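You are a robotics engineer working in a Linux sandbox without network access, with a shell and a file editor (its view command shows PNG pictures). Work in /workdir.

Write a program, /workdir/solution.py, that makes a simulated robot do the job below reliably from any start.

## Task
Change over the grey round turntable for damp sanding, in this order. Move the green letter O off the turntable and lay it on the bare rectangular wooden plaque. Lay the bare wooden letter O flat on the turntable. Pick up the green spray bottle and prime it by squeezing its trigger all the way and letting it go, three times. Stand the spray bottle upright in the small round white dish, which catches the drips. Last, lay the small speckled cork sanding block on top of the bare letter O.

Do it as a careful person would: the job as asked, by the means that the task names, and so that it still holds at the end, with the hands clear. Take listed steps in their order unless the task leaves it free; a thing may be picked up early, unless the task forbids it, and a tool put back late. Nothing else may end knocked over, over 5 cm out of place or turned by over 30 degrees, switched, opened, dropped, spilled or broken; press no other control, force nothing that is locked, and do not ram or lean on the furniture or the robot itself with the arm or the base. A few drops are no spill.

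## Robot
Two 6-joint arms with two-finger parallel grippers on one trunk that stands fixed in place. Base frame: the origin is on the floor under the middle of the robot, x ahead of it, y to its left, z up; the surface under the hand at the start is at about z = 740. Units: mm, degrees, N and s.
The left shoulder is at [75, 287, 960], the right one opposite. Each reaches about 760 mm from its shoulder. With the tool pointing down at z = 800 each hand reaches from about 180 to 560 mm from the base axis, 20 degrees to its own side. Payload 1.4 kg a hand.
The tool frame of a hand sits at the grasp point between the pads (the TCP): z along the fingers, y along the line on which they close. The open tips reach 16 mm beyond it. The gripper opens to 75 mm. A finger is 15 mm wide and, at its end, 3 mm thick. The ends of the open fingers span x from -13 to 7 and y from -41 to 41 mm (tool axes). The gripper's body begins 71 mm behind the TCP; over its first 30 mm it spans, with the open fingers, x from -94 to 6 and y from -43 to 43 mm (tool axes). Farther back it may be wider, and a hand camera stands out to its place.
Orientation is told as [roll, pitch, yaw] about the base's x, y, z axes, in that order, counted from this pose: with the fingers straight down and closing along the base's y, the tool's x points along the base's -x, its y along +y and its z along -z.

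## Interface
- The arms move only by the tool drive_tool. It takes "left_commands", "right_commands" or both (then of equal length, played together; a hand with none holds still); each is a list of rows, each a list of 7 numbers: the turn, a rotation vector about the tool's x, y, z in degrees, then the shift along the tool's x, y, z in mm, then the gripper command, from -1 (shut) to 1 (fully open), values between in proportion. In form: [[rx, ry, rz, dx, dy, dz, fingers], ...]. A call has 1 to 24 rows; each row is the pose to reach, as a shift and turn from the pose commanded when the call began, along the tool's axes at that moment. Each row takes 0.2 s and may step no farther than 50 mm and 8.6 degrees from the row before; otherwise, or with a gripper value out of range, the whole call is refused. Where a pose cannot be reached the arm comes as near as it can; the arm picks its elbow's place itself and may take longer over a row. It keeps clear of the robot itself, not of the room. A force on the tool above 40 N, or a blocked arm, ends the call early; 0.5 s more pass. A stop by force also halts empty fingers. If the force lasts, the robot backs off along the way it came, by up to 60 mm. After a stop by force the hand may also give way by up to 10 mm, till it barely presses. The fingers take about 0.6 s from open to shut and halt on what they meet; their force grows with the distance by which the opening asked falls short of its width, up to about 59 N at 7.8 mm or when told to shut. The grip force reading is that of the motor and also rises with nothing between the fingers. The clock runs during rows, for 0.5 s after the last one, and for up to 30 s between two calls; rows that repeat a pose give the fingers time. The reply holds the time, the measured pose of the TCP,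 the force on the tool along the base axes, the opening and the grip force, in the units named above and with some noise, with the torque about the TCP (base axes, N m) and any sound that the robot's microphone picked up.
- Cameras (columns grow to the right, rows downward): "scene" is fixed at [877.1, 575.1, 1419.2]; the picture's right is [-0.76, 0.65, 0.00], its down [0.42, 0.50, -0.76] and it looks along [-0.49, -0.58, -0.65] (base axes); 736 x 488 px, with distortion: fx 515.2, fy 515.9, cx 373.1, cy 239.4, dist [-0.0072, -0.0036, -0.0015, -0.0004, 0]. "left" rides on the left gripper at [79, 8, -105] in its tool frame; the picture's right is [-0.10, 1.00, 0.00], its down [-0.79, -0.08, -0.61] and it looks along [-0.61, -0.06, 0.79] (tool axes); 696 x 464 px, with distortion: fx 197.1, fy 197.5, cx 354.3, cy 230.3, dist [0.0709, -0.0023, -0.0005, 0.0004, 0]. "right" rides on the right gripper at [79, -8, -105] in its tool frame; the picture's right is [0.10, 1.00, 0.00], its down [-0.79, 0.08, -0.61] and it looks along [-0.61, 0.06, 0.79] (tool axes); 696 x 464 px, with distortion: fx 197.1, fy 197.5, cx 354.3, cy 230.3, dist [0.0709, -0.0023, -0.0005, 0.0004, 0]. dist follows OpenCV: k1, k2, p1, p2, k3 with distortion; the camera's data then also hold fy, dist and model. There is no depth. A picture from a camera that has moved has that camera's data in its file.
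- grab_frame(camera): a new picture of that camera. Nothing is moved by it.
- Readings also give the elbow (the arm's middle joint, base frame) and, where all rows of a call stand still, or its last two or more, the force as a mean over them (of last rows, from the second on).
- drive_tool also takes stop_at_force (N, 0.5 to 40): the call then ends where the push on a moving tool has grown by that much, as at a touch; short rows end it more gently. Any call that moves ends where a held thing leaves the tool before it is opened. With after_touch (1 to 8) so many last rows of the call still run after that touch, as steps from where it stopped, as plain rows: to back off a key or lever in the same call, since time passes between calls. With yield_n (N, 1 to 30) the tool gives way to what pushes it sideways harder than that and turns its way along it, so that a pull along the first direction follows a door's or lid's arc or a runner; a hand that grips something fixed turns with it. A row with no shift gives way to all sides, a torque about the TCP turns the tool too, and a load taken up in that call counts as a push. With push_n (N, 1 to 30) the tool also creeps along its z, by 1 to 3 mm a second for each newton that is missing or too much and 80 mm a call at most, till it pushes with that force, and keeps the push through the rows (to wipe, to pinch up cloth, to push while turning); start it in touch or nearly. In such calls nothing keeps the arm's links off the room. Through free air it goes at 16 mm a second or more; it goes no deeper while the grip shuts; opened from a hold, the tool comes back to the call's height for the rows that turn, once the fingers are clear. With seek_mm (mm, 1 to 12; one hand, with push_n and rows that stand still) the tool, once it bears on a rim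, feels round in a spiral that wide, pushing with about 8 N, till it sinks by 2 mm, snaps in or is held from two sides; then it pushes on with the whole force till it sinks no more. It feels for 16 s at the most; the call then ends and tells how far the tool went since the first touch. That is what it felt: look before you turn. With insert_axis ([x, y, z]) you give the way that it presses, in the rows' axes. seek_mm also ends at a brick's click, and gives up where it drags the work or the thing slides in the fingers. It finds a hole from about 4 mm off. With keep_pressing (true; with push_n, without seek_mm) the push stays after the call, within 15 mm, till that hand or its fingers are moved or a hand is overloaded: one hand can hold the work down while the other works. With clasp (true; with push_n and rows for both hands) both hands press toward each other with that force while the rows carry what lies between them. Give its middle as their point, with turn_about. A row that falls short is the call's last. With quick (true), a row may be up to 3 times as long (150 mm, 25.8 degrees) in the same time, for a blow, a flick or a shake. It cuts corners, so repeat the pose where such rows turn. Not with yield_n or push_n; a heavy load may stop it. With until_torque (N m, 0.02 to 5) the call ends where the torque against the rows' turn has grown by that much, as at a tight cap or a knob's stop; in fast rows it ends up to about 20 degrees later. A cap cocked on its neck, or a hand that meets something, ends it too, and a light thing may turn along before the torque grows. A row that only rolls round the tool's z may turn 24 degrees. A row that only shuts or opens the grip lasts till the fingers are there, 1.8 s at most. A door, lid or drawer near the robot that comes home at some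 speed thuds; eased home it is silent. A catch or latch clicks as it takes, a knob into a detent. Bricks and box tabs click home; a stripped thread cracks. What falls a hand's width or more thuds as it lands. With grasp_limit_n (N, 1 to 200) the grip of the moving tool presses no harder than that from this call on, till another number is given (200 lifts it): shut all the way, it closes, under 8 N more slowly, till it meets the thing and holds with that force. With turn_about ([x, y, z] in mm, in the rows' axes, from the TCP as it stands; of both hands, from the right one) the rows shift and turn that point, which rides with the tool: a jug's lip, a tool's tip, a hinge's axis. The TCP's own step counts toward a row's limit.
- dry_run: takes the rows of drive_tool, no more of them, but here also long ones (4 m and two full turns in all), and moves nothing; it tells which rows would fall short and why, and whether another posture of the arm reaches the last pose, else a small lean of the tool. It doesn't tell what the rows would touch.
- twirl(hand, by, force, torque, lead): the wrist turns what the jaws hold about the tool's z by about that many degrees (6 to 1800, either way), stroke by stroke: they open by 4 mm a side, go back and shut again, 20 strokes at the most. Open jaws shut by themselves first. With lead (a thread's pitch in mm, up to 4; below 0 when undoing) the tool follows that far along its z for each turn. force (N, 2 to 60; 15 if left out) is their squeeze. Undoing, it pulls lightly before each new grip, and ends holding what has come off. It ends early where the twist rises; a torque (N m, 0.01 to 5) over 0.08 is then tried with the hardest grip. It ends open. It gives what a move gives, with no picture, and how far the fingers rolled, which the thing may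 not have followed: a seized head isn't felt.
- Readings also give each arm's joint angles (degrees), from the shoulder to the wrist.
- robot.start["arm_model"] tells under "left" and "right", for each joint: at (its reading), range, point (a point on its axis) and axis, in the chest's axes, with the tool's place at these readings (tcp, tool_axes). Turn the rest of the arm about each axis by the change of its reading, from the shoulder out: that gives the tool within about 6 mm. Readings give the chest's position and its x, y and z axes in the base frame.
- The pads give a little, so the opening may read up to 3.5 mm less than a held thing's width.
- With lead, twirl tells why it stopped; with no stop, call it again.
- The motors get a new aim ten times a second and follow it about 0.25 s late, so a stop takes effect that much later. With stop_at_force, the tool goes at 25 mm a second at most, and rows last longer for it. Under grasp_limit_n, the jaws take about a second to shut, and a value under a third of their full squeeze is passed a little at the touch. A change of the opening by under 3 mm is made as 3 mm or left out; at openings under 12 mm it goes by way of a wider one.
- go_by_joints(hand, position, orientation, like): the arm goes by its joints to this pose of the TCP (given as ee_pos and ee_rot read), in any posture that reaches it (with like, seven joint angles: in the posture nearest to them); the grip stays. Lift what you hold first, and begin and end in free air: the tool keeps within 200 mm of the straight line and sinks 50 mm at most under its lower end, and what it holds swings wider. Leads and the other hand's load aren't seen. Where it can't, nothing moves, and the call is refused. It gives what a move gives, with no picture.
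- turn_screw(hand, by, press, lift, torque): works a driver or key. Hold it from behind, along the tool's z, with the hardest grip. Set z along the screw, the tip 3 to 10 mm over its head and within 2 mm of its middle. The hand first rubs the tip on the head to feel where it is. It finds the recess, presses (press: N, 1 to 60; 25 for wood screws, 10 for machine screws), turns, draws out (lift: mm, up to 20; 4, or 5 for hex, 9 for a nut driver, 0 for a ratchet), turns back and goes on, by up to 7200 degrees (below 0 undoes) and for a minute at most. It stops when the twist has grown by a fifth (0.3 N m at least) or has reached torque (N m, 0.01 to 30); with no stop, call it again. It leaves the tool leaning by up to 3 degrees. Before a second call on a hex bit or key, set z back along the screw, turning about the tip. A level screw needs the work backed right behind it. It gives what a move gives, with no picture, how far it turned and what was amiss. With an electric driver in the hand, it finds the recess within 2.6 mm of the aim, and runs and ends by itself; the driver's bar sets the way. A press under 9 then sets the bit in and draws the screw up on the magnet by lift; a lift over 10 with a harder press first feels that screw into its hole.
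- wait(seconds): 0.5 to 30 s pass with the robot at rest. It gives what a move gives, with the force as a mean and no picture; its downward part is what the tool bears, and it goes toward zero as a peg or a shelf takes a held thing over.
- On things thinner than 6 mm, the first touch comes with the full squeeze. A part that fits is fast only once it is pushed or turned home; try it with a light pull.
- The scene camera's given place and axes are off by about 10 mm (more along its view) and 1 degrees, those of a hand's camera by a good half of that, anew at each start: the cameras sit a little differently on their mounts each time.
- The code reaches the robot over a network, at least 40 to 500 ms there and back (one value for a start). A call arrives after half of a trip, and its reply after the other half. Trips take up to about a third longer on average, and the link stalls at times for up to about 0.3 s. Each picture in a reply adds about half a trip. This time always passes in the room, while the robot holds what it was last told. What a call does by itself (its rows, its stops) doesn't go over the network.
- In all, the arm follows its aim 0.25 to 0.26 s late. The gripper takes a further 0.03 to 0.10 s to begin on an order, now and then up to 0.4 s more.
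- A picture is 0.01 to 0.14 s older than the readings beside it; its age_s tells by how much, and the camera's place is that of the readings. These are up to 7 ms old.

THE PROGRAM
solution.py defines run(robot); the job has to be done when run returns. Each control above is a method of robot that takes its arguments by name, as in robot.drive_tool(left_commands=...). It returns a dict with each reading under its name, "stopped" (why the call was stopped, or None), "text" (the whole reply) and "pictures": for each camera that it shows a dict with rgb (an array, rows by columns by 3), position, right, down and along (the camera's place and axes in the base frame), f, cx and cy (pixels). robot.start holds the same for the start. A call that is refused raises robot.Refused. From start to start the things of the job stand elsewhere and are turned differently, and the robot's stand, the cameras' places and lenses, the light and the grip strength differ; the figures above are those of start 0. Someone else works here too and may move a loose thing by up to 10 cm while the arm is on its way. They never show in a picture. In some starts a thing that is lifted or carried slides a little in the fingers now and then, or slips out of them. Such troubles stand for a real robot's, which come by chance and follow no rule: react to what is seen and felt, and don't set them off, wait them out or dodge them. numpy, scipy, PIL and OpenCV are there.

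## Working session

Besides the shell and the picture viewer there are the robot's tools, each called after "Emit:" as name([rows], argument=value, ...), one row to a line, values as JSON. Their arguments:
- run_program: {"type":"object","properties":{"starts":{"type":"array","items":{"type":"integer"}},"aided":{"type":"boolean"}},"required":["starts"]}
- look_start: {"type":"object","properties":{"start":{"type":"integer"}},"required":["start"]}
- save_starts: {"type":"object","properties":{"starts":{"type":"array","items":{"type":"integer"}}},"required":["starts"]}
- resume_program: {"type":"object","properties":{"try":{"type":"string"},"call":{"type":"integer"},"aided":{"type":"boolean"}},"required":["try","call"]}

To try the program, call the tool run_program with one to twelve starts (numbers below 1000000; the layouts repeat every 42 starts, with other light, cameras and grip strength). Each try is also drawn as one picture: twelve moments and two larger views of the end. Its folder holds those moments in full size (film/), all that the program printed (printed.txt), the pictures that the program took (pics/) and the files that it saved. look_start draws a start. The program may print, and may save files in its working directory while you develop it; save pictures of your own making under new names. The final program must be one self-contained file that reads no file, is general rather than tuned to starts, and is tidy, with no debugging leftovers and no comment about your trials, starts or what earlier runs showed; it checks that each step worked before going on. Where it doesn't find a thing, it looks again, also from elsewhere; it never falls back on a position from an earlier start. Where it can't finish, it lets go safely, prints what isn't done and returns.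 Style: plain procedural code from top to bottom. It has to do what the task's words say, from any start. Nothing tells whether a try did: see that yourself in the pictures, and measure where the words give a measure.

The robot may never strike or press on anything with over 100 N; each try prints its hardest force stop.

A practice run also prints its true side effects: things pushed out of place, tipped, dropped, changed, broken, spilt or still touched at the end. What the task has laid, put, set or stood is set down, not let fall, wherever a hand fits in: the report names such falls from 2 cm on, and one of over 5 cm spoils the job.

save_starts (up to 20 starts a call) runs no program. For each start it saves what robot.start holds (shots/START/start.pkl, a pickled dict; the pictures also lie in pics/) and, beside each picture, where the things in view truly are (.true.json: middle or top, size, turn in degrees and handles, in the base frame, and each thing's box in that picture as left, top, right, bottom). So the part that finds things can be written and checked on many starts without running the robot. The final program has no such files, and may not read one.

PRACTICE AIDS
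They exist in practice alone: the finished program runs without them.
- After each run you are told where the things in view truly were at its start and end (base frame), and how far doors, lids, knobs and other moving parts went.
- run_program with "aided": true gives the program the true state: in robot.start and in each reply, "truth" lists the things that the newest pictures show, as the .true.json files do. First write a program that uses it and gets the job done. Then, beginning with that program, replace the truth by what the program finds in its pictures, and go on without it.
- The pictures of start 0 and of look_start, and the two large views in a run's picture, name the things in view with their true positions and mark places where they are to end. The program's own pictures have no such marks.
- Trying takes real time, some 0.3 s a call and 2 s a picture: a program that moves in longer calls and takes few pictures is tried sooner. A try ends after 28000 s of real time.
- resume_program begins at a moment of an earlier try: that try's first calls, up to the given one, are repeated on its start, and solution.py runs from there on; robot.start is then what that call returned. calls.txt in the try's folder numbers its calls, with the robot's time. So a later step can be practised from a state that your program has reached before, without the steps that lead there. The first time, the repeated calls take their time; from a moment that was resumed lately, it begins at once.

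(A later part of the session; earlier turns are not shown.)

Emit:
run_program(starts=[432,433,457,426,431,84,446,439,450,453], aided=true)

```text
start 432: the program ran to its end; ended at 413 s after 229 calls; force stops 0; side effects: none; picture: runs/033_start432/film.png
truly, at the start (base frame, mm): ring letter middle [579.0, 363.0, 813.0], turned 22.0 degrees; bare plaque middle [560.0, 560.0, 749.0], turned 0.0 degrees; bare oh letter middle [399.0, 139.0, 755.0], turned 164.0 degrees; banding wheel top top [590.0, 360.0, 798.0], turned -90.0 degrees; water mister middle [266.0, 372.0, 853.0], turned -1.0 degrees; small spray bottle trigger middle [236.0, 378.0, 921.0], turned to -0.0 degrees (shut 0.0, open 20.0); mixing dish middle [379.0, 618.0, 754.0], turned 7.0 degrees; sanding block middle [396.0, 352.0, 755.0], turned -157.0 degrees; filler crumb middle [319.0, -298.0, 741.0], turned -90.0 degrees; stencilled serif letter middle [363.0, -343.0, 755.0], turned -90.0 degrees; mosaic letter middle [468.0, -177.0, 755.0], turned -90.0 degrees; daisy letter middle [488.0, -476.0, 758.0], turned -90.0 degrees; tub lid middle [554.0, -339.0, 789.0], turned -144.0 degrees; filler tub middle [554.0, -339.0, 765.0], turned -144.0 degrees; banding wheel head middle [590.0, 360.0, 792.0], turned to -0.0 degrees (shut 0.0, open 360.0); banding wheel middle [590.0, 360.0, 762.0], turned -90.0 degrees
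truly, at the end (base frame, mm): ring letter middle [561.0, 562.0, 773.0], turned 91.0 degrees; bare plaque middle [562.0, 560.0, 749.0], turned 0.0 degrees; bare oh letter middle [588.0, 362.0, 813.0], turned -147.0 degrees; water mister middle [371.0, 611.0, 861.0], turned 32.0 degrees; small spray bottle trigger middle [343.0, 593.0, 928.0], turned to -0.0 degrees (shut 0.0, open 20.0); mixing dish middle [379.0, 618.0, 754.0], turned 7.0 degrees; sanding block middle [590.0, 363.0, 844.0], turned 132.0 degrees; stencilled serif letter middle [363.0, -343.0, 755.0], turned -90.0 degrees; daisy letter middle [488.0, -476.0, 758.0], turned -90.0 degrees; flowered mug middle [561.0, -645.0, 791.0], turned -154.0 degrees; patterned dish middle [302.0, -814.0, 750.0], turned 166.0 degrees; tub lid middle [554.0, -339.0, 789.0], turned -144.0 degrees
truly, parts that move: small spray bottle trigger turns from 0 (shut) to 20 (open) degrees: -0 at the start, -0 to 20 on the way, -0 at the end; banding wheel head turns from 0 (shut) to 360 (open) degrees: -0 at the start, -0.5 to 1 on the way, 1 at the end
The turntable is changed over.

start 433: the program ran to its end; ended at 625 s after 321 calls; force stops 0; side effects: none; picture: runs/033_start433/film.png
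truly, at the start (base frame, mm): ring letter middle [588.0, 282.0, 813.0], turned -7.0 degrees; bare plaque middle [574.0, 492.0, 749.0], turned 180.0 degrees; bare oh letter middle [306.0, 106.0, 755.0], turned 45.0 degrees; banding wheel top top [590.0, 310.0, 798.0], turned -90.0 degrees; water mister middle [413.0, 486.0, 852.0], turned 38.0 degrees; small spray bottle trigger middle [389.0, 467.0, 920.0], turned to -0.0 degrees (shut 0.0, open 20.0); mixing dish middle [332.0, 622.0, 754.0], turned 44.0 degrees; sanding block middle [329.0, 291.0, 755.0], turned 163.0 degrees; stencilled serif letter middle [363.0, -393.0, 755.0], turned -90.0 degrees; mosaic letter middle [468.0, -227.0, 755.0], turned -90.0 degrees; filler crumb middle [319.0, -348.0, 741.0], turned -90.0 degrees; tub lid middle [554.0, -389.0, 789.0], turned -144.0 degrees; filler tub middle [554.0, -389.0, 765.0], turned -144.0 degrees; stencilled tee letter middle [465.0, -101.0, 755.0], turned -90.0 degrees; daisy letter middle [488.0, -526.0, 758.0], turned -90.0 degrees; jar lid middle [678.0, -467.0, 805.0], turned -97.0 degrees
truly, at the end (base frame, mm): ring letter middle [573.0, 489.0, 773.0], turned 89.0 degrees; bare plaque middle [574.0, 492.0, 749.0], turned 179.0 degrees; bare oh letter middle [596.0, 316.0, 813.0], turned 103.0 degrees; banding wheel top top [590.0, 310.0, 798.0], turned -98.0 degrees; water mister middle [317.0, 608.0, 861.0], turned 32.0 degrees; small spray bottle trigger middle [290.0, 591.0, 929.0], turned to -0.0 degrees (shut 0.0, open 20.0); mixing dish middle [324.0, 615.0, 754.0], turned 49.0 degrees; sanding block middle [597.0, 315.0, 844.0], turned -168.0 degrees; stencilled serif letter middle [363.0, -393.0, 755.0], turned -90.0 degrees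; filler crumb middle [319.0, -348.0, 741.0], turned -90.0 degrees; daisy letter middle [488.0, -526.0, 758.0], turned -90.0 degrees; tub lid middle [554.0, -389.0, 789.0], turned -144.0 degrees; bare aitch letter middle [540.0, 635.0, 755.0], turned -93.0 degrees; filler tub middle [554.0, -389.0, 765.0], turned -144.0 degrees; flowered mug middle [561.0, -695.0, 791.0], turned -154.0 degrees
truly, parts that move: small spray bottle trigger turns from 0 (shut) to 20 (open) degrees: -0 at the start, -0 to 20 on the way, -0 at the end; banding wheel head turns from 0 (shut) to 360 (open) degrees: 0 at the start, -8.5 to 0 on the way, -8.3 at the end
Trouble: the bottle did not stay on the dish
The turntable is changed over.

start 457: the program ran to its end; ended at 791 s after 406 calls; force stops 0; side effects: none; picture: runs/033_start457/film.png
truly, at the start (base frame, mm): ring letter middle [631.0, -230.0, 813.0], turned -129.0 degrees; bare plaque middle [726.0, -80.0, 749.0], turned 137.0 degrees; bare oh letter middle [277.0, -153.0, 755.0], turned -44.0 degrees; banding wheel top top [636.0, -198.0, 798.0], turned -135.0 degrees; water mister middle [595.0, 51.0, 852.0], turned 163.0 degrees; small spray bottle trigger middle [624.0, 42.0, 920.0], turned to -0.0 degrees (shut 0.0, open 20.0); mixing dish middle [738.0, 222.0, 754.0], turned 171.0 degrees; sanding block middle [442.0, -91.0, 755.0], turned -21.0 degrees; mosaic letter middle [171.0, -492.0, 755.0], turned -135.0 degrees; stencilled tee letter middle [258.0, -400.0, 755.0], turned -135.0 degrees; jar lid middle [355.0, -659.0, 819.0], turned 160.0 degrees; tub lid middle [117.0, -667.0, 789.0], turned 171.0 degrees; sage paint jar middle [355.0, -659.0, 782.0], turned 160.0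 degrees; filler tub middle [117.0, -667.0, 765.0], turned 171.0 degrees; stencilled serif letter middle [-21.0, -535.0, 755.0], turned -135.0 degrees; grey paintbrush middle [492.0, -567.0, 746.0], turned -57.0 degrees
truly, at the end (base frame, mm): ring letter middle [713.0, -45.0, 773.0], turned -106.0 degrees; bare plaque middle [726.0, -80.0, 749.0], turned 137.0 degrees; bare oh letter middle [639.0, -192.0, 813.0], turned -101.0 degrees; banding wheel top top [636.0, -198.0, 798.0], turned -145.0 degrees; water mister middle [749.0, 219.0, 862.0], turned 171.0 degrees; small spray bottle trigger middle [777.0, 213.0, 930.0], turned to -0.0 degrees (shut 0.0, open 20.0); mixing dish middle [743.0, 221.0, 754.0], turned 172.0 degrees; sanding block middle [643.0, -190.0, 844.0], turned -7.0 degrees; mosaic letter middle [171.0, -492.0, 755.0], turned -135.0 degrees; jar lid middle [355.0, -659.0, 819.0], turned 160.0 degrees; stencilled tee letter middle [258.0, -400.0, 755.0], turned -135.0 degrees; tub lid middle [117.0, -667.0, 789.0], turned 171.0 degrees; sage paint jar middle [355.0, -659.0, 782.0], turned 160.0 degrees; filler tub middle [117.0, -667.0, 765.0], turned 171.0 degrees; stencilled serif letter middle [-21.0, -535.0, 755.0], turned -135.0 degrees; black paintbrush middle [298.0, -824.0, 829.0], turned -174.0 degrees
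truly, parts that move: small spray bottle trigger turns from 0 (shut) to 20 (open) degrees: -0 at the start, -0 to 20 on the way, -0 at the end; banding wheel head turns from 0 (shut) to 360 (open) degrees: 0 at the start, -9.7 to 0.7 on the way, -9.6 at the end; glue gun trigger turns from 0 (shut) to 22 (open) degrees: -0 at the start, -0 to -0 on the way, -0 at the end
Trouble: the green O met something before it was down
The turntable is changed over.

start 426: the program ran to its end; ended at 411 s after 227 calls; force stops 0; side effects: none; picture: runs/033_start426/film.png
truly, at the start (base frame, mm): ring letter middle [678.0, -59.0, 813.0], turned -116.0 degrees; bare plaque middle [627.0, 120.0, 749.0], turned 6.0 degrees; bare oh letter middle [491.0, -260.0, 755.0], turned -157.0 degrees; banding wheel top top [690.0, -40.0, 798.0], turned -90.0 degrees; water mister middle [335.0, 61.0, 852.0], turned 87.0 degrees; small spray bottle trigger middle [333.0, 31.0, 920.0], turned to -0.0 degrees (shut 0.0, open 20.0); mixing dish middle [346.0, 192.0, 754.0], turned -104.0 degrees; sanding block middle [482.0, -34.0, 755.0], turned -154.0 degrees; banding wheel head middle [690.0, -40.0, 792.0], turned to -0.0 degrees (shut 0.0, open 360.0)
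truly, at the end (base frame, mm): ring letter middle [633.0, 123.0, 773.0], turned -83.0 degrees; bare plaque middle [631.0, 119.0, 749.0], turned 6.0 degrees; bare oh letter middle [669.0, -41.0, 813.0], turned -82.0 degrees; water mister middle [356.0, 191.0, 862.0], turned -179.0 degrees; small spray bottle trigger middle [387.0, 191.0, 930.0], turned to -0.0 degrees (shut 0.0, open 20.0); mixing dish middle [348.0, 192.0, 754.0], turned -104.0 degrees; sanding block middle [665.0, -41.0, 844.0], turned -159.0 degrees; stencilled serif letter middle [463.0, -743.0, 755.0], turned -90.0 degrees; mosaic letter middle [568.0, -577.0, 755.0], turned -90.0 degrees
truly, parts that move: small spray bottle trigger turns from 0 (shut) to 20 (open) degrees: -0 at the start, -0 to 20 on the way, -0 at the end; banding wheel head turns from 0 (shut) to 360 (open) degrees: -0 at the start, -7 to -0 on the way, -7 at the end
The turntable is changed over.

start 431: the program ran to its end; ended at 474 s after 300 calls; force stops 0; side effects: none; picture: runs/033_start431/film.png
truly, at the start (base frame, mm): ring letter middle [574.0, -153.0, 813.0], turned 46.0 degrees; bare plaque middle [673.0, 10.0, 749.0], turned 115.0 degrees; bare oh letter middle [383.0, -136.0, 755.0], turned -147.0 degrees; banding wheel top top [601.0, -163.0, 798.0], turned -135.0 degrees; water mister middle [429.0, 80.0, 852.0], turned 77.0 degrees; small spray bottle trigger middle [422.0, 50.0, 920.0], turned to -0.0 degrees (shut 0.0, open 20.0); mixing dish middle [721.0, 262.0, 754.0], turned 127.0 degrees; sanding block middle [304.0, 13.0, 755.0], turned -91.0 degrees; jar lid middle [319.0, -624.0, 819.0], turned 160.0 degrees; stencilled tee letter middle [222.0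, -365.0, 755.0], turned -135.0 degrees; mosaic letter middle [135.0, -457.0, 755.0], turned -135.0 degrees; sage paint jar middle [319.0, -624.0, 782.0], turned 160.0 degrees; tub lid middle [81.0, -632.0, 789.0], turned 171.0 degrees; grey paintbrush middle [457.0, -532.0, 746.0], turned -57.0 degrees; filler tub middle [81.0, -632.0, 765.0], turned 171.0 degrees; crumpled glove middle [423.0, -648.0, 746.0]
truly, at the end (base frame, mm): ring letter middle [675.0, 15.0, 773.0], turned 26.0 degrees; bare plaque middle [673.0, 10.0, 749.0], turned 115.0 degrees; bare oh letter middle [603.0, -163.0, 813.0], turned -67.0 degrees; water mister middle [732.0, 257.0, 862.0], turned 179.0 degrees; small spray bottle trigger middle [762.0, 253.0, 930.0], turned to -0.0 degrees (shut 0.0, open 20.0); mixing dish middle [724.0, 262.0, 754.0], turned 127.0 degrees; sanding block middle [603.0, -164.0, 844.0], turned -158.0 degrees; jar lid middle [319.0, -624.0, 819.0], turned 160.0 degrees; sage paint jar middle [319.0, -624.0, 782.0], turned 160.0 degrees; mosaic letter middle [135.0, -457.0, 755.0], turned -135.0 degrees; tub lid middle [81.0, -632.0, 789.0], turned 171.0 degrees; stencilled tee letter middle [222.0, -365.0, 755.0], turned -135.0 degrees; filler tub middle [81.0, -632.0, 765.0], turned 171.0 degrees; black paintbrush middle [263.0, -789.0, 829.0], turned -174.0 degrees; jar lid middle [114.0, -775.0, 805.0], turned -142.0 degrees; grey paintbrush middle [457.0, -532.0, 746.0], turned -57.0 degrees
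truly, parts that move: small spray bottle trigger turns from 0 (shut) to 20 (open) degrees: -0 at the start, -0 to 20 on the way, -0 at the end; banding wheel head turns from 0 (shut) to 360 (open) degrees: -0 at the start, -0.3 to 0.9 on the way, 0.9 at the end; glue gun trigger turns from 0 (shut) to 22 (open) degrees: -0 at the start, -0 to -0 on the way, -0 at the end; glue gun switch slides from 0 (shut) to 16 (open) mm: 0 at the start, 0 to 0 on the way, 0 at the end
The turntable is changed over.

start 84: the program ran to its end; ended at 435 s after 264 calls; force stops 0; side effects: none; picture: runs/033_start84/film.png
truly, at the start (base frame, mm): ring letter middle [608.0, -173.0, 813.0], turned 1.0 degrees; bare plaque middle [688.0, -22.0, 749.0], turned -38.0 degrees; bare oh letter middle [337.0, -218.0, 755.0], turned 6.0 degrees; banding wheel top top [601.0, -163.0, 798.0], turned -135.0 degrees; water mister middle [524.0, 80.0, 852.0], turned 149.0 degrees; small spray bottle trigger middle [550.0, 64.0, 920.0], turned to -0.0 degrees (shut 0.0, open 20.0); mixing dish middle [591.0, 281.0, 754.0], turned -137.0 degrees; sanding block middle [311.0, -3.0, 755.0], turned 140.0 degrees; stencilled tee letter middle [222.0, -365.0, 755.0], turned -135.0 degrees; banding wheel head middle [601.0, -163.0, 792.0], turned to 0.0 degrees (shut 0.0, open 360.0); banding wheel middle [601.0, -163.0, 762.0], turned -135.0 degrees; mosaic letter middle [135.0, -457.0, 755.0], turned -135.0 degrees
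truly, at the end (base frame, mm): ring letter middle [702.0, 2.0, 773.0], turned -62.0 degrees; bare plaque middle [689.0, -21.0, 749.0], turned -38.0 degrees; bare oh letter middle [598.0, -156.0, 813.0], turned -7.0 degrees; banding wheel top top [601.0, -163.0, 798.0], turned -143.0 degrees; water mister middle [600.0, 282.0, 861.0], turned 178.0 degrees; small spray bottle trigger middle [630.0, 283.0, 929.0], turned to -0.0 degrees (shut 0.0, open 20.0); mixing dish middle [591.0, 281.0, 754.0], turned -137.0 degrees; sanding block middle [600.0, -158.0, 844.0], turned 48.0 degrees; jar lid middle [319.0, -624.0, 819.0], turned 160.0 degrees; sage paint jar middle [319.0, -624.0, 782.0], turned 160.0 degrees; mosaic letter middle [135.0, -457.0, 755.0], turned -135.0 degrees; stencilled tee letter middle [222.0, -365.0, 755.0], turned -135.0 degrees; tub lid middle [81.0, -632.0, 789.0], turned 171.0 degrees; filler tub middle [81.0, -632.0, 765.0], turned 171.0 degrees; black paintbrush middle [262.0, -789.0, 829.0], turned -174.0 degrees; grey paintbrush middle [457.0, -532.0, 746.0], turned -57.0 degrees
truly, parts that move: small spray bottle trigger turns from 0 (shut) to 20 (open) degrees: -0 at the start, -0 to 20 on the way, -0 at the end; banding wheel head turns from 0 (shut) to 360 (open) degrees: 0 at the start, -8.7 to 0 on the way, -8.3 at the end
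Trouble: the fingers did not get round the trigger
The turntable is changed over.

start 446: the program ran to its end; ended at 683 s after 352 calls; force stops 0; side effects: none; picture: runs/033_start446/film.png
truly, at the start (base frame, mm): ring letter middle [503.0, 303.0, 813.0], turned 177.0 degrees; bare plaque middle [579.0, 490.0, 749.0], turned 174.0 degrees; bare oh letter middle [386.0, 91.0, 755.0], turned -12.0 degrees; banding wheel top top [540.0, 310.0, 798.0], turned -90.0 degrees; water mister middle [389.0, 471.0, 852.0], turned 103.0 degrees; small spray bottle trigger middle [396.0, 441.0, 920.0], turned to -0.0 degrees (shut 0.0, open 20.0); mixing dish middle [312.0, 641.0, 754.0], turned -62.0 degrees; sanding block middle [301.0, 360.0, 755.0], turned 81.0 degrees; stencilled tee letter middle [415.0, -101.0, 755.0], turned -90.0 degrees; mosaic letter middle [418.0, -227.0, 755.0], turned -90.0 degrees; banding wheel head middle [540.0, 310.0, 792.0], turned to -0.0 degrees (shut 0.0, open 360.0); banding wheel middle [540.0, 310.0, 762.0], turned -90.0 degrees; filler crumb middle [269.0, -348.0, 741.0], turned -90.0 degrees
truly, at the end (base frame, mm): ring letter middle [579.0, 491.0, 773.0], turned 84.0 degrees; bare plaque middle [580.0, 490.0, 749.0], turned 174.0 degrees; bare oh letter middle [540.0, 311.0, 813.0], turned 71.0 degrees; water mister middle [309.0, 627.0, 861.0], turned 37.0 degrees; small spray bottle trigger middle [288.0, 602.0, 928.0], turned to -0.0 degrees (shut 0.0, open 20.0); mixing dish middle [312.0, 641.0, 754.0], turned -61.0 degrees; sanding block middle [540.0, 313.0, 844.0], turned -16.0 degrees; stencilled serif letter middle [313.0, -393.0, 755.0], turned -90.0 degrees; daisy letter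 middle [438.0, -526.0, 758.0], turned -90.0 degrees; tub lid middle [504.0, -389.0, 789.0], turned -144.0 degrees; bare aitch letter middle [490.0, 635.0, 755.0], turned -93.0 degrees; filler tub middle [504.0, -389.0, 765.0], turned -144.0 degrees; flowered mug middle [511.0, -695.0, 791.0], turned -154.0 degrees; mosaic letter middle [418.0, -227.0, 755.0], turned -90.0 degrees; banding wheel head middle [540.0, 310.0, 792.0], turned to -0.7 degrees (shut 0.0, open 360.0)
truly, parts that move: small spray bottle trigger turns from 0 (shut) to 20 (open) degrees: -0 at the start, -0 to 20 on the way, -0 at the end; banding wheel head turns from 0 (shut) to 360 (open) degrees: -0 at the start, -0.7 to 1.5 on the way, -0.7 at the end; glue gun trigger turns from 0 (shut) to 22 (open) degrees: -0 at the start, -0 to -0 on the way, -0 at the end
The turntable is changed over.

start 439: the program ran to its end; ended at 630 s after 336 calls; force stops 0; side effects: none; picture: runs/033_start439/film.png
truly, at the start (base frame, mm): ring letter middle [597.0, -148.0, 813.0], turned -51.0 degrees; bare plaque middle [703.0, -20.0, 749.0], turned 151.0 degrees; bare oh letter middle [342.0, -216.0, 755.0], turned 157.0 degrees; banding wheel top top [601.0, -163.0, 798.0], turned -135.0 degrees; water mister middle [437.0, -8.0, 852.0], turned 46.0 degrees; small spray bottle trigger middle [415.0, -30.0, 920.0], turned to -0.0 degrees (shut 0.0, open 20.0); mixing dish middle [634.0, 167.0, 754.0], turned 52.0 degrees; sanding block middle [330.0, 13.0, 755.0], turned -115.0 degrees; stencilled tee letter middle [222.0, -365.0, 755.0], turned -135.0 degrees; banding wheel head middle [601.0, -163.0, 792.0], turned to -0.0 degrees (shut 0.0, open 360.0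); mosaic letter middle [135.0, -457.0, 755.0], turned -135.0 degrees; banding wheel middle [601.0, -163.0, 762.0], turned -135.0 degrees
truly, at the end (base frame, mm): ring letter middle [720.0, -2.0, 773.0], turned -69.0 degrees; bare plaque middle [704.0, -20.0, 749.0], turned 151.0 degrees; bare oh letter middle [607.0, -159.0, 813.0], turned 118.0 degrees; water mister middle [643.0, 166.0, 862.0], turned 178.0 degrees; small spray bottle trigger middle [675.0, 164.0, 929.0], turned to -0.0 degrees (shut 0.0, open 20.0); mixing dish middle [634.0, 166.0, 754.0], turned 53.0 degrees; sanding block middle [606.0, -158.0, 844.0], turned -151.0 degrees; jar lid middle [319.0, -624.0, 819.0], turned 160.0 degrees; sage paint jar middle [319.0, -624.0, 782.0], turned 160.0 degrees; mosaic letter middle [135.0, -457.0, 755.0], turned -135.0 degrees; stencilled tee letter middle [222.0, -365.0, 755.0], turned -135.0 degrees; tub lid middle [81.0, -632.0, 789.0], turned 171.0 degrees; filler tub middle [81.0, -632.0, 765.0], turned 171.0 degrees; black paintbrush middle [262.0, -789.0, 829.0], turned -174.0 degrees; grey paintbrush middle [457.0, -532.0, 746.0], turned -57.0 degrees; jar lid middle [113.0, -775.0, 805.0], turned -142.0 degrees
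truly, parts that move: small spray bottle trigger turns from 0 (shut) to 20 (open) degrees: -0 at the start, -0 to 20 on the way, -0 at the end; banding wheel head turns from 0 (shut) to 360 (open) degrees: -0 at the start, -5.8 to -0 on the way, -5.8 at the end
The turntable is changed over.

start 450: the program ran to its end; ended at 495 s after 234 calls; force stops 0; side effects: none; picture: runs/033_start450/film.png
truly, at the start (base frame, mm): ring letter middle [586.0, -165.0, 813.0], turned 145.0 degrees; bare plaque middle [721.0, 0.0, 749.0], turned -45.0 degrees; bare oh letter middle [315.0, -172.0, 755.0], turned -57.0 degrees; banding wheel top top [601.0, -163.0, 798.0], turned -135.0 degrees; water mister middle [513.0, 114.0, 852.0], turned -60.0 degrees; small spray bottle trigger middle [498.0, 140.0, 920.0], turned to -0.0 degrees (shut 0.0, open 20.0); mixing dish middle [572.0, 251.0, 754.0], turned 154.0 degrees; sanding block middle [443.0, -79.0, 755.0], turned 155.0 degrees; jar lid middle [319.0, -624.0, 819.0], turned 160.0 degrees; stencilled tee letter middle [222.0, -365.0, 755.0], turned -135.0 degrees; mosaic letter middle [135.0, -457.0, 755.0], turned -135.0 degrees; sage paint jar middle [319.0, -624.0, 782.0], turned 160.0 degrees; tub lid middle [81.0, -632.0, 789.0], turned 171.0 degrees; grey paintbrush middle [457.0, -532.0, 746.0], turned -57.0 degrees; filler tub middle [81.0, -632.0, 765.0], turned 171.0 degrees; crumpled glove middle [423.0, -648.0, 746.0]
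truly, at the end (base frame, mm): ring letter middle [712.0, -2.0, 773.0], turned 109.0 degrees; bare plaque middle [722.0, 0.0, 749.0], turned -45.0 degrees; bare oh letter middle [604.0, -162.0, 813.0], turned -89.0 degrees; water mister middle [560.0, 253.0, 861.0], turned -42.0 degrees; small spray bottle trigger middle [532.0, 271.0, 927.0], turned to -0.0 degrees (shut 0.0, open 20.0); mixing dish middle [573.0, 250.0, 754.0], turned 154.0 degrees; sanding block middle [601.0, -162.0, 844.0], turned -179.0 degrees; jar lid middle [319.0, -624.0, 819.0], turned 160.0 degrees; sage paint jar middle [319.0, -624.0, 782.0], turned 160.0 degrees; mosaic letter middle [135.0, -457.0, 755.0], turned -135.0 degrees; tub lid middle [81.0, -632.0, 789.0], turned 171.0 degrees; stencilled tee letter middle [222.0, -365.0, 755.0], turned -135.0 degrees; filler tub middle [81.0, -632.0, 765.0], turned 171.0 degrees; black paintbrush middle [263.0, -789.0, 829.0], turned -174.0 degrees; jar lid middle [114.0, -775.0, 805.0], turned -142.0 degrees; grey paintbrush middle [457.0, -532.0, 746.0], turned -57.0 degrees
truly, parts that move: small spray bottle trigger turns from 0 (shut) to 20 (open) degrees: -0 at the start, -0 to 20 on the way, -0 at the end; banding wheel head turns from 0 (shut) to 360 (open) degrees: -0 at the start, -0.6 to -0 on the way, -0.3 at the end
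The turntable is changed over.

start 453: the program ran to its end; ended at 373 s after 212 calls; force stops 0; side effects: none; picture: runs/033_start453/film.png
truly, at the start (base frame, mm): ring letter middle [538.0, 332.0, 813.0], turned 43.0 degrees; bare plaque middle [510.0, 501.0, 749.0], turned -7.0 degrees; bare oh letter middle [368.0, 83.0, 755.0], turned 11.0 degrees; banding wheel top top [540.0, 310.0, 798.0], turned -90.0 degrees; water mister middle [202.0, 466.0, 852.0], turned 1.0 degrees; small spray bottle trigger middle [171.0, 465.0, 920.0], turned to -0.0 degrees (shut 0.0, open 20.0); mixing dish middle [286.0, 662.0, 754.0], turned 136.0 degrees; sanding block middle [328.0, 283.0, 755.0], turned -162.0 degrees; stencilled tee letter middle [415.0, -101.0, 755.0], turned -90.0 degrees; banding wheel head middle [540.0, 310.0, 792.0], turned to -0.0 degrees (shut 0.0, open 360.0); banding wheel middle [540.0, 310.0, 762.0], turned -90.0 degrees; mosaic letter middle [418.0, -227.0, 755.0], turned -90.0 degrees; bare aitch letter middle [490.0, 635.0, 755.0], turned -93.0 degrees; filler crumb middle [269.0, -348.0, 741.0], turned -90.0 degrees
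truly, at the end (base frame, mm): ring letter middle [509.0, 502.0, 773.0], turned 84.0 degrees; bare plaque middle [510.0, 501.0, 749.0], turned -7.0 degrees; bare oh letter middle [547.0, 312.0, 813.0], turned 88.0 degrees; banding wheel top top [540.0, 310.0, 798.0], turned -93.0 degrees; water mister middle [279.0, 657.0, 862.0], turned 31.0 degrees; small spray bottle trigger middle [253.0, 639.0, 929.0], turned to -0.0 degrees (shut 0.0, open 20.0); mixing dish middle [287.0, 662.0, 754.0], turned 137.0 degrees; sanding block middle [545.0, 312.0, 844.0], turned 177.0 degrees; stencilled serif letter middle [313.0, -393.0, 755.0], turned -90.0 degrees; daisy letter middle [438.0, -526.0, 758.0], turned -90.0 degrees; tub lid middle [504.0, -389.0, 789.0], turned -144.0 degrees; bare aitch letter middle [490.0, 635.0, 755.0], turned -93.0 degrees; filler tub middle [504.0, -389.0, 765.0], turned -144.0 degrees; flowered mug middle [511.0, -695.0, 791.0], turned -154.0 degrees; mosaic letter middle [418.0, -227.0, 755.0], turned -90.0 degrees; banding wheel head middle [540.0, 310.0, 792.0], turned to -2.9 degrees (shut 0.0, open 360.0)
truly, parts that move: small spray bottle trigger turns from 0 (shut) to 20 (open) degrees: -0 at the start, -0 to 20 on the way, -0 at the end; banding wheel head turns from 0 (shut) to 360 (open) degrees: -0 at the start, -3 to -0 on the way, -2.9 at the end
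The turntable is changed over.
```

```bash
cd /workdir; ls; wc -l src/*.py; cat dev/mk.sh; ls -d tries/* runs/* 2>/dev/null | tail -15
```

```text
dev
pics
runs
shots
solution.py
src
src_v1
src_v2
start0
tab.py
  270 src/a_geometry.py
  128 src/b_belief.py
  420 src/c_vision.py
  285 src/d_plan.py
  390 src/e_motion.py
  310 src/f_job.py
 1803 total
#!/bin/sh
cd /workdir; if [ "$1" = final ]; then cat src/[a-f]_*.py > solution.py; else cat src/[a-f]_*.py dev/wrap.py > solution.py; fi; python -c "import solution" && wc -l solution.py
runs/030_start118
runs/030_start121
runs/030_start42
runs/030_start55
runs/030_start84
runs/033_start426
runs/033_start431
runs/033_start432
runs/033_start433
runs/033_start439
runs/033_start446
runs/033_start450
runs/033_start453
runs/033_start457
runs/033_start84
```

```bash
cd /workdir; cat src/a_geometry.py src/b_belief.py
```

```text
"""Changes the turntable over for damp sanding.

The shapes of the things are fitted to the edges in the pictures. One Kalman filter holds their
places together with the errors of the cameras and of the arms' readings. Every grasp, set-down and
path is chosen by reach and clearance, and every step is checked by touch and by sight.
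Lengths are in mm, angles in degrees, poses are 4 x 4 matrices in the base frame.
"""
from itertools import product

import cv2
import numpy as np
from numpy.linalg import inv, norm
from scipy.spatial.transform import Rotation

TABLE = 740.0
SIDE = {"left": 1.0, "right": -1.0}
OTHER = {"left": "right", "right": "left"}
UP = np.array([0.0, 0.0, 1.0])
DOWN = np.diag([-1.0, 1.0, -1.0])


# ---------------------------------------------------------------- poses

def pose(position, rotation=np.eye(3)):
    position = np.asarray(position, float)
    T = np.zeros(np.broadcast_shapes(position.shape[:-1], rotation.shape[:-2]) + (4, 4))
    T[..., :3, :3], T[..., :3, 3], T[..., 3, 3] = rotation, position, 1
    return T


def turn(axes, angles):
    return Rotation.from_euler(axes, angles, degrees=True).as_matrix()


def twist(x):
    """The pose of a shift and a rotation vector."""
    return pose(x[..., :3], Rotation.from_rotvec(x[..., 3:], degrees=True).as_matrix())


def untwist(T):
    return np.concatenate([T[..., :3, 3], Rotation.from_matrix(T[..., :3, :3]).as_rotvec(degrees=True)], -1)


def apply(T, points):
    return points @ np.swapaxes(T[..., :3, :3], -1, -2) + T[..., None, :3, 3]


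def apart(A, B):
    """Distance and angle between two poses."""
    x = untwist(inv(A) @ B)
    return norm(x[..., :3], axis=-1), norm(x[..., 3:], axis=-1)


def raised(T, height):
    return pose(height * UP) @ T


def pointing(position, heading, tilt, roll=0):
    """A tool pose whose fingers lean from straight down towards a heading."""
    return pose(position, turn("ZY", np.stack(np.broadcast_arrays(heading, -tilt), -1)) @ DOWN @ turn("z", roll))


def level(T, height):
    """A pose stood upright at a height, with its heading kept."""
    return pose([*T[:2, 3], height], turn("z", np.degrees(np.arctan2(T[1, 0], T[0, 0]))))


def upright(T, lean=20):
    return T[2, 2] > np.cos(np.radians(lean))


def unit(vectors):
    return vectors / norm(vectors, axis=-1, keepdims=True)


def ramp(value, zero, one):
    return np.clip((value - zero) / (one - zero), 0, 1)


# ---------------------------------------------------------------- shapes
# A shape is a list of parts. A part is a stack of rounded rectangles, each given as
# (z, x from, x to, y from, y to, corner radius), with a colour and perhaps a hole through it.

def slab(bottom, top, half_x, half_y, radius):
    return [(z, -half_x, half_x, -half_y, half_y, radius) for z in (bottom, top)]


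def turned(profile, x=0):
    return [(z, x - r, x + r, -r, r, r) for z, r in profile]


def skin(rows, step):
    """Rings of points on the side of a stack, with their normals."""
    z = np.linspace(rows[0, 0], rows[-1, 0], max(2, int((rows[-1, 0] - rows[0, 0]) / step) + 1))
    x0, x1, y0, y1, r = (np.interp(z, rows[:, 0], rows[:, k])[:, None] for k in range(1, 6))
    half = (x1 - x0) / 2 - r, (y1 - y0) / 2 - r
    corners = np.array([(1, 1), (-1, 1), (-1, -1), (1, -1), (1, 1)])
    ring = []
    for k in range(4):
        ring += [(*corners[k], k + t) for t in np.linspace(0, 1, 2 + int(1.57 * r.max() / step))]
        ring += [(*(corners[k] * (1 - t) + corners[k + 1] * t), k + 1)
                 for t in np.linspace(0, 1, 1 + int(2 * half[k % 2].max() / step))[1:-1]]
    u, v, quarter = np.array(ring).T
    cos, sin = np.cos(quarter * np.pi / 2), np.sin(quarter * np.pi / 2)
    x, y = (x0 + x1) / 2 + u * half[0] + r * cos, (y0 + y1) / 2 + v * half[1] + r * sin
    normals = np.stack(np.broadcast_arrays(cos, sin, -np.gradient(x * cos + y * sin, z, axis=0)), -1)
    return np.stack(np.broadcast_arrays(x, y, z[:, None]), -1), unit(normals)


def part(rows, colour=None, hole=None, step=4):
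    rows = np.array(rows, float)
    hole = None if hole is None else np.array(hole, float)
    skins = [skin(rows, step)] if colour else []
    if hole is not None:
        points, normals = skin(hole, step)
        skins.append((points, -normals))
    return {"rows": rows, "hole": hole, "colour": colour, "skins": skins,
            "low": rows[:, [1, 3, 0]].min(0), "high": rows[:, [2, 4, 0]].max(0)}


def side_distance(rows, points):
    x0, x1, y0, y1, r = (np.interp(points[..., 2], rows[:, 0], rows[:, k]) for k in range(1, 6))
    a = np.abs(points[..., 0] - (x0 + x1) / 2) - (x1 - x0) / 2 + r
    b = np.abs(points[..., 1] - (y0 + y1) / 2) - (y1 - y0) / 2 + r
    return corner_distance(a, b) - r


def corner_distance(a, b):
    return np.hypot(np.maximum(a, 0), np.maximum(b, 0)) + np.minimum(np.maximum(a, b), 0)


def part_distance(piece, points):
    """How far points lie outside a part; negative inside it."""
    side = side_distance(piece["rows"], points)
    if piece["hole"] is not None:
        side = np.maximum(side, -side_distance(piece["hole"], points))
    return corner_distance(side, np.maximum(piece["low"][2] - points[..., 2], points[..., 2] - piece["high"][2]))


def distance(solids, points, most=60.0):
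    """The distance of points from the nearest of some (shape, pose) pairs, up to a limit."""
    flat = points.reshape(-1, 3)
    x, y, z = np.ascontiguousarray(flat.T)
    nearest = np.full(len(flat), most)
    for shape, T in solids:
        for piece in SHAPES[shape]:
            middle = apply(T, (piece["low"] + piece["high"])[None] / 2)[0]
            half = np.abs(T[:3, :3]) @ (piece["high"] - piece["low"]) / 2 + most
            near = np.flatnonzero(np.abs(z - middle[2]) < half[2])
            near = near[np.abs(y[near] - middle[1]) < half[1]]
            near = near[np.abs(x[near] - middle[0]) < half[0]]
            local = (flat[near] - T[:3, 3]) @ T[:3, :3]
            nearest[near] = np.minimum(nearest[near], part_distance(piece, local))
    return nearest.reshape(points.shape[:-1])


def hidden(solids, points, eye):
    """Which points cannot be seen from an eye."""
    blocked = np.zeros(len(points), bool)
    for shape, T in solids:
        start = (points - T[:3, 3]) @ T[:3, :3]
        ray = (eye - points) @ T[:3, :3] + 1e-6
        length = norm(ray, axis=1)
        for piece in SHAPES[shape]:
            a, b = (piece["low"] - start) / ray, (piece["high"] - start) / ray
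            enter = np.maximum(np.minimum(a, b).max(1), 1.5 / length)
            leave = np.minimum(np.maximum(a, b).min(1), 1)
            k = np.flatnonzero((enter < leave) & ~blocked)
            t = np.linspace(enter[k], leave[k], 16)[1:-1, :, None]
            blocked[k] = part_distance(piece, start[k] + t * ray[k]).min(0) < -0.4
    return blocked


def cloud(shape, step):
    """Points spread over a shape's sides."""
    points = np.concatenate([skin(piece["rows"], step)[0].reshape(-1, 3) for piece in SHAPES[shape]])
    return points[np.unique(np.round(points / step * 1.5), axis=0, return_index=True)[1]]


def letter(colour):
    return [part(slab(0, 31, 55, 75, 45.5), colour, hole=slab(0, 31, 19, 39.5, 18))]


FINGER = [(z, x, 6, inner, outer, 0.1) for z, x, inner, outer in
          [(-63, -83, 4, 24), (-52, -70, 4, 24), (-43, -60, 3.8, 20), (-28, -44, 2.2, 13.7), (-14, -30, 1.1, 7.8),
           (-2, -20.3, 0.5, 5.6), (8, -10.5, 0.1, 3.9), (14, 2.7, 0.1, 2.1)]]
MIRRORED = [(z, x0, x1, -y1, -y0, r) for z, x0, x1, y0, y1, r in FINGER]
SHAPES = {
    "turntable": [part(turned([(49, 110), (58, 110)]), "bright"), part(turned([(0, 76), (49, 76)]))],
    "green O": letter("mint"),
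    "bottle": [
        part([(z, -a, a, -b, b, r) for z, a, b, r in
              [(0, 37, 22, 18), (5, 40.5, 25.5, 22), (74, 40.5, 25.5, 22), (82, 38.5, 24.5, 21), (100, 30, 21, 19),
               (130, 14.5, 13.5, 13.5), (138, 12.7, 12.7, 12.7), (161, 12.7, 12.7, 12.7)]], "green"),
        part(turned([(161, 15.7), (181, 15.7)]), "orange"),
        part(turned([(181, 10), (192, 10)]), "orange"),
        part([(181, 30, 39, -13, 13, 3), (191, 15, 38, -13, 13, 3), (193, -10, 37.5, -13, 13, 3),
              (203, -45, 35.5, -13, 13, 3), (212, -45, 33, -13, 13, 3), (221, -45, 25, -13, 13, 3),
              (224, -45, -20, -12, 12, 3)], "white"),
        part([(205, -58, -45, -8, 8, 1), (221, -58, -45, -8, 8, 1)], "orange"),
        part([(154, -45, -39, -5, 5, 1), (175, -47.3, -39.5, -5.5, 5.5, 1), (200, -40, -31, -5.5, 5.5, 1)], "orange")],
    "bare O": letter("tan"),
    "dish": [part(turned([(0, 34), (8, 40), (18, 43), (24, 50), (27, 52)]), "white")],
    "plaque": [part(slab(0, 18, 85, 55, 18), "tan")],
    "block": [part(slab(0, 30, 55, 31, 4), "cork")],
    "finger": [part(FINGER[:3]), part(FINGER[2:], "dark", step=2)],
    "thumb": [part(MIRRORED[:3]), part(MIRRORED[2:], "dark", step=2)],
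    "palm": [part([(z, -95, 6, -46, 46, 2) for z in (-102, -63)]), part(turned([(-200, 29), (-102, 29)], -44))],
    "camera": [part([(z, -20, 80, -8, 8, 2) for z in (-135, -119)]),
               part([(-141, 84, 88, -19, 19, 1), (-127, 73, 104, -19, 19, 1), (-110, 89, 93, -19, 19, 1)])],
    "upper arm": [part(turned([(-35, 40), (295, 40)]))],
    "forearm": [part(turned([(-30, 45), (280, 45)]))],
    "wrist": [part(turned([(-20, 45), (105, 45)]))],
    "motor": [part(turned([(20, 31), (85, 31)]))],
    "shoulder": [part(turned([(-100, 50), (0, 50)]))],
    "stand": [part([(z, -80, 160, -430, 430, 1) for z in (800, 860)]), part(turned([(860, 30), (1500, 30)], -20)),
              part(turned([(0, 70), (800, 70)]))],
}
THINGS = ["turntable", "green O", "bottle", "bare O", "dish", "plaque", "block"]
FINGERS = ["finger", "thumb"]
TOPS = {"turntable": 58, "green O": 31, "bare O": 31, "dish": 10, "plaque": 18, "block": 30}


# ---------------------------------------------------------------- the arms

UPPER_ARM, FOREARM, FOREARM_BEND = 264.0, np.hypot(60, 245), np.arctan2(60, 245)
JOINT_LOW = np.array([-148.0, -88, 16, -88, 2, -118])
JOINT_HIGH = np.array([173.0, 118, 175, 88, 178, 118])


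def arm_axes(heading):
    """The level directions along and across an arm that is swung to a heading (radians)."""
    cos, sin = np.cos(heading), np.sin(heading)
    return np.stack([cos, sin, 0 * cos], -1), np.stack([-sin, cos, 0 * cos], -1)


def forward(hand, angles):
    """The tool pose, and the points of shoulder, elbow, both wrist joints and the end of the wrist's motor."""
    q = np.radians(np.moveaxis(angles, -1, 0))[..., None]
    side = SIDE[hand]
    along, across = arm_axes(-side * q[0, ..., 0])
    pitch = q[1] + q[2] + q[3]
    upper, fore, link, normal = (np.sin(a) * along + np.cos(a) * UP for a in
                                 (q[1], q[1] + q[2] - FOREARM_BEND, pitch, pitch + np.pi / 2))
    shoulder = [60, 300 * side, 960] + 20 * along
    joints = np.cumsum([shoulder, UPPER_ARM * upper, FOREARM * fore, 74 * link, -85 * normal], 0)
    z = np.sin(q[4]) * link - side * np.cos(q[4]) * across
    x = np.cos(q[5]) * normal - side * np.sin(q[5]) * np.cross(z, normal)
    return pose(joints[3] + 166.3 * z + 44 * x, np.stack([x, np.cross(z, x), z], -1)), np.moveaxis(joints, 0, -2)


def backward(hand, T):
    """The joint angles for a tool pose, and how many mm the arm could stretch farther."""
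    side = SIDE[hand]
    x, z = T[..., :3, 0], T[..., :3, 2]
    wrist = T[..., :3, 3] - 166.3 * z - 44 * x - [60, 300 * side, 960]
    heading = np.arctan2(wrist[..., 1], wrist[..., 0])
    along, across = arm_axes(heading)
    pitch = (np.arctan2((z * along).sum(-1), z[..., 2]) + np.pi / 2) % (2 * np.pi) - np.pi / 2
    normal = np.cos(pitch)[..., None] * along - np.sin(pitch)[..., None] * UP
    yaw = np.arccos(np.clip(-side * (z * across).sum(-1), -1, 1))
    roll = np.arctan2(-side * (x * np.cross(z, normal)).sum(-1), (x * normal).sum(-1))
    out = np.hypot(wrist[..., 0], wrist[..., 1]) - 20 - 74 * np.sin(pitch)
    high = wrist[..., 2] - 74 * np.cos(pitch)
    span = np.hypot(out, high)
    bend = np.arccos(np.clip((span ** 2 - UPPER_ARM ** 2 - FOREARM ** 2) / (2 * UPPER_ARM * FOREARM), -1, 1))
    shoulder = np.arctan2(out, high) - np.arctan2(FOREARM * np.sin(bend), UPPER_ARM + FOREARM * np.cos(bend))
    elbow = bend + FOREARM_BEND
    angles = np.stack([-side * heading, shoulder, elbow, pitch - shoulder - elbow, yaw, roll], -1)
    return np.degrees(angles), UPPER_ARM + FOREARM - span


# ---------------------------------------------------------------- what is believed
# The filter's state: the twist of the scene camera; for each arm the offsets of its six joints,
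# the shift of its base and the twist of its camera; and a twist for each thing.

SLOT = {"scene": slice(0, 6), "left": slice(6, 21), "right": slice(21, 36)}
SLOT.update({name: slice(36 + 6 * k, 42 + 6 * k) for k, name in enumerate(THINGS)})
STATES = 36 + 6 * len(THINGS)
SCENE_DOUBT = [8, 8, 15, 0.9, 0.9, 0.9]
ARM_DOUBT = [0.4, 0.4, 0.7, 3.5, 1.2, 2, 6, 4, 3, 4, 4, 6, 0.5, 0.5, 0.5]
ARM_DRIFT = [0.03, 0.05, 0.05, 0.15, 0.1, 0.15, 0.3, 0.3, 0.3, 0, 0, 0, 0, 0, 0]
RESTING = [10, 10, 0.5, 0.3, 0.3, 8]
LEANING = [5, 5, 1, 4, 4, 8]
REST_DRIFT = [0.4, 0.4, 0, 0, 0, 0.3]
GRIPPED = [5, 2, 5, 3, 5, 3]
GRIP_DRIFT = [1, 0.3, 1, 0.5, 1.5, 0.5]


def first_belief():
    """Nothing found yet. A wrist that reads wrongly in pitch still has its fingertips near their reading."""
    spread = np.diag(np.r_[SCENE_DOUBT, ARM_DOUBT, ARM_DOUBT, np.ones(STATES - 36)])
    for hand in SIDE:
        first = SLOT[hand].start
        spread[first + 6, first + 3] = 240 * np.radians(ARM_DOUBT[3])
    return {"error": np.zeros(STATES), "cov": spread @ spread.T, "place": {}, "holder": {}}


def with_thing(belief, name, place, doubt, holder=None):
    """The belief with a thing put anew: on its own, or in the tool frame of the hand that holds it."""
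    cov, slot = belief["cov"].copy(), SLOT[name]
    cov[slot], cov[:, slot] = 0, 0
    cov[slot, slot] = np.diag(np.square(doubt))
    return {"error": belief["error"], "cov": cov, "place": {**belief["place"], name: place},
            "holder": {**belief["holder"], name: holder}}


def doubt_at_rest(name, T):
    """How closely a guessed place holds. A bottle may lean, unless it stands on the table."""
    return LEANING if name == "bottle" and T[2, 3] > TABLE + 5 else RESTING


def without(belief, name):
    return {**belief, **{key: {k: v for k, v in belief[key].items() if k != name} for key in ("place", "holder")}}


def nudged(belief, step):
    """The belief moved by one step of the state, or by many side by side."""
    places = {}
    for name, T in belief["place"].items():
        pivot = np.zeros(3) if belief["holder"][name] else T[:3, 3]
        places[name] = pose(pivot) @ twist(step[..., SLOT[name]]) @ pose(-pivot) @ T
    return {**belief, "error": belief["error"] + step, "place": places}


def true_arm(belief, hand, angles):
    """Where the tool and the joints truly are at these joint readings."""
    error = belief["error"][..., SLOT[hand]]
    T, joints = forward(hand, angles + error[..., :6])
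    return pose(error[..., 6:9]) @ T, joints + error[..., None, 6:9]


def readings_for(belief, hand, T):
    """The joint readings that put the tool truly at a pose, and the margin to the arm's limits."""
    error = belief["error"][SLOT[hand]]
    angles, stretch = backward(hand, pose(-error[6:9]) @ T)
    angles = angles - error[:6]
    return angles, np.minimum(stretch / 1.5, np.minimum(angles - JOINT_LOW, JOINT_HIGH - angles).min(-1))


def tool_pose(moment, hand, belief=None):
    """Where a tool is in the world as it is now, or as it was when a picture was taken."""
    return true_arm(belief or moment["belief"], hand, moment["angles"][hand])[0]


def thing_pose(moment, name, belief=None):
    belief = belief or moment["belief"]
    holder = belief["holder"][name]
    return tool_pose(moment, holder, belief) @ belief["place"][name] if holder else belief["place"][name]


def camera_pose(view, belief):
    camera = view["camera"]
    mount = twist(belief["error"][..., SLOT[camera]][..., -6:])
    if camera == "scene":
        return view["pose"] @ mount
    return tool_pose(view, camera, belief) @ view["mount"] @ mount


def held(world, hand):
    return next((name for name, holder in world["belief"]["holder"].items() if holder == hand), None)


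def finger_solids(T, width):
    return [("finger", T @ pose([0, width / 2, 0])), ("thumb", T @ pose([0, -width / 2, 0]))]


def arm_solids(belief, hand, angles, width):
    """One arm as (shape, pose) pairs, its camera last."""
    T, joints = true_arm(belief, hand, angles)
    solids = [("shoulder", pose(joints[0]))]
    for shape, a, b in zip(("upper arm", "forearm", "wrist", "motor"), joints, joints[1:]):
        solids.append((shape, pose(a, Rotation.align_vectors(b - a, UP)[0].as_matrix())))
    return solids + finger_solids(T, width) + [("palm", T), ("camera", T)]


def all_solids(view, belief):
    """Everything known that can stand in a camera's way."""
    solids = [("stand", np.eye(4))] + [(name, thing_pose(view, name, belief)) for name in belief["place"]]
    for hand in SIDE:
        arm = arm_solids(belief, hand, view["angles"][hand], view["width"][hand])
        solids += arm[:-1] if hand == view["camera"] else arm
    return solids


def ground(belief, name, points):
    """The height at which a thing would rest with its middle over each point."""
    height = np.full(points.shape[:-1], TABLE)
    for other in CARRIERS.get(name, ()):
        if other in belief["place"] and not belief["holder"][other]:
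            T = belief["place"][other]
            over = side_distance(SHAPES[other][0]["rows"][-1:], apply(inv(T), points)) < 0
            height = np.where(over, np.maximum(height, T[2, 3] + TOPS[other]), height)
    return height


CARRIERS = {"green O": ["turntable", "plaque"], "bare O": ["turntable"], "bottle": ["dish"],
            "block": ["turntable", "bare O"]}
```

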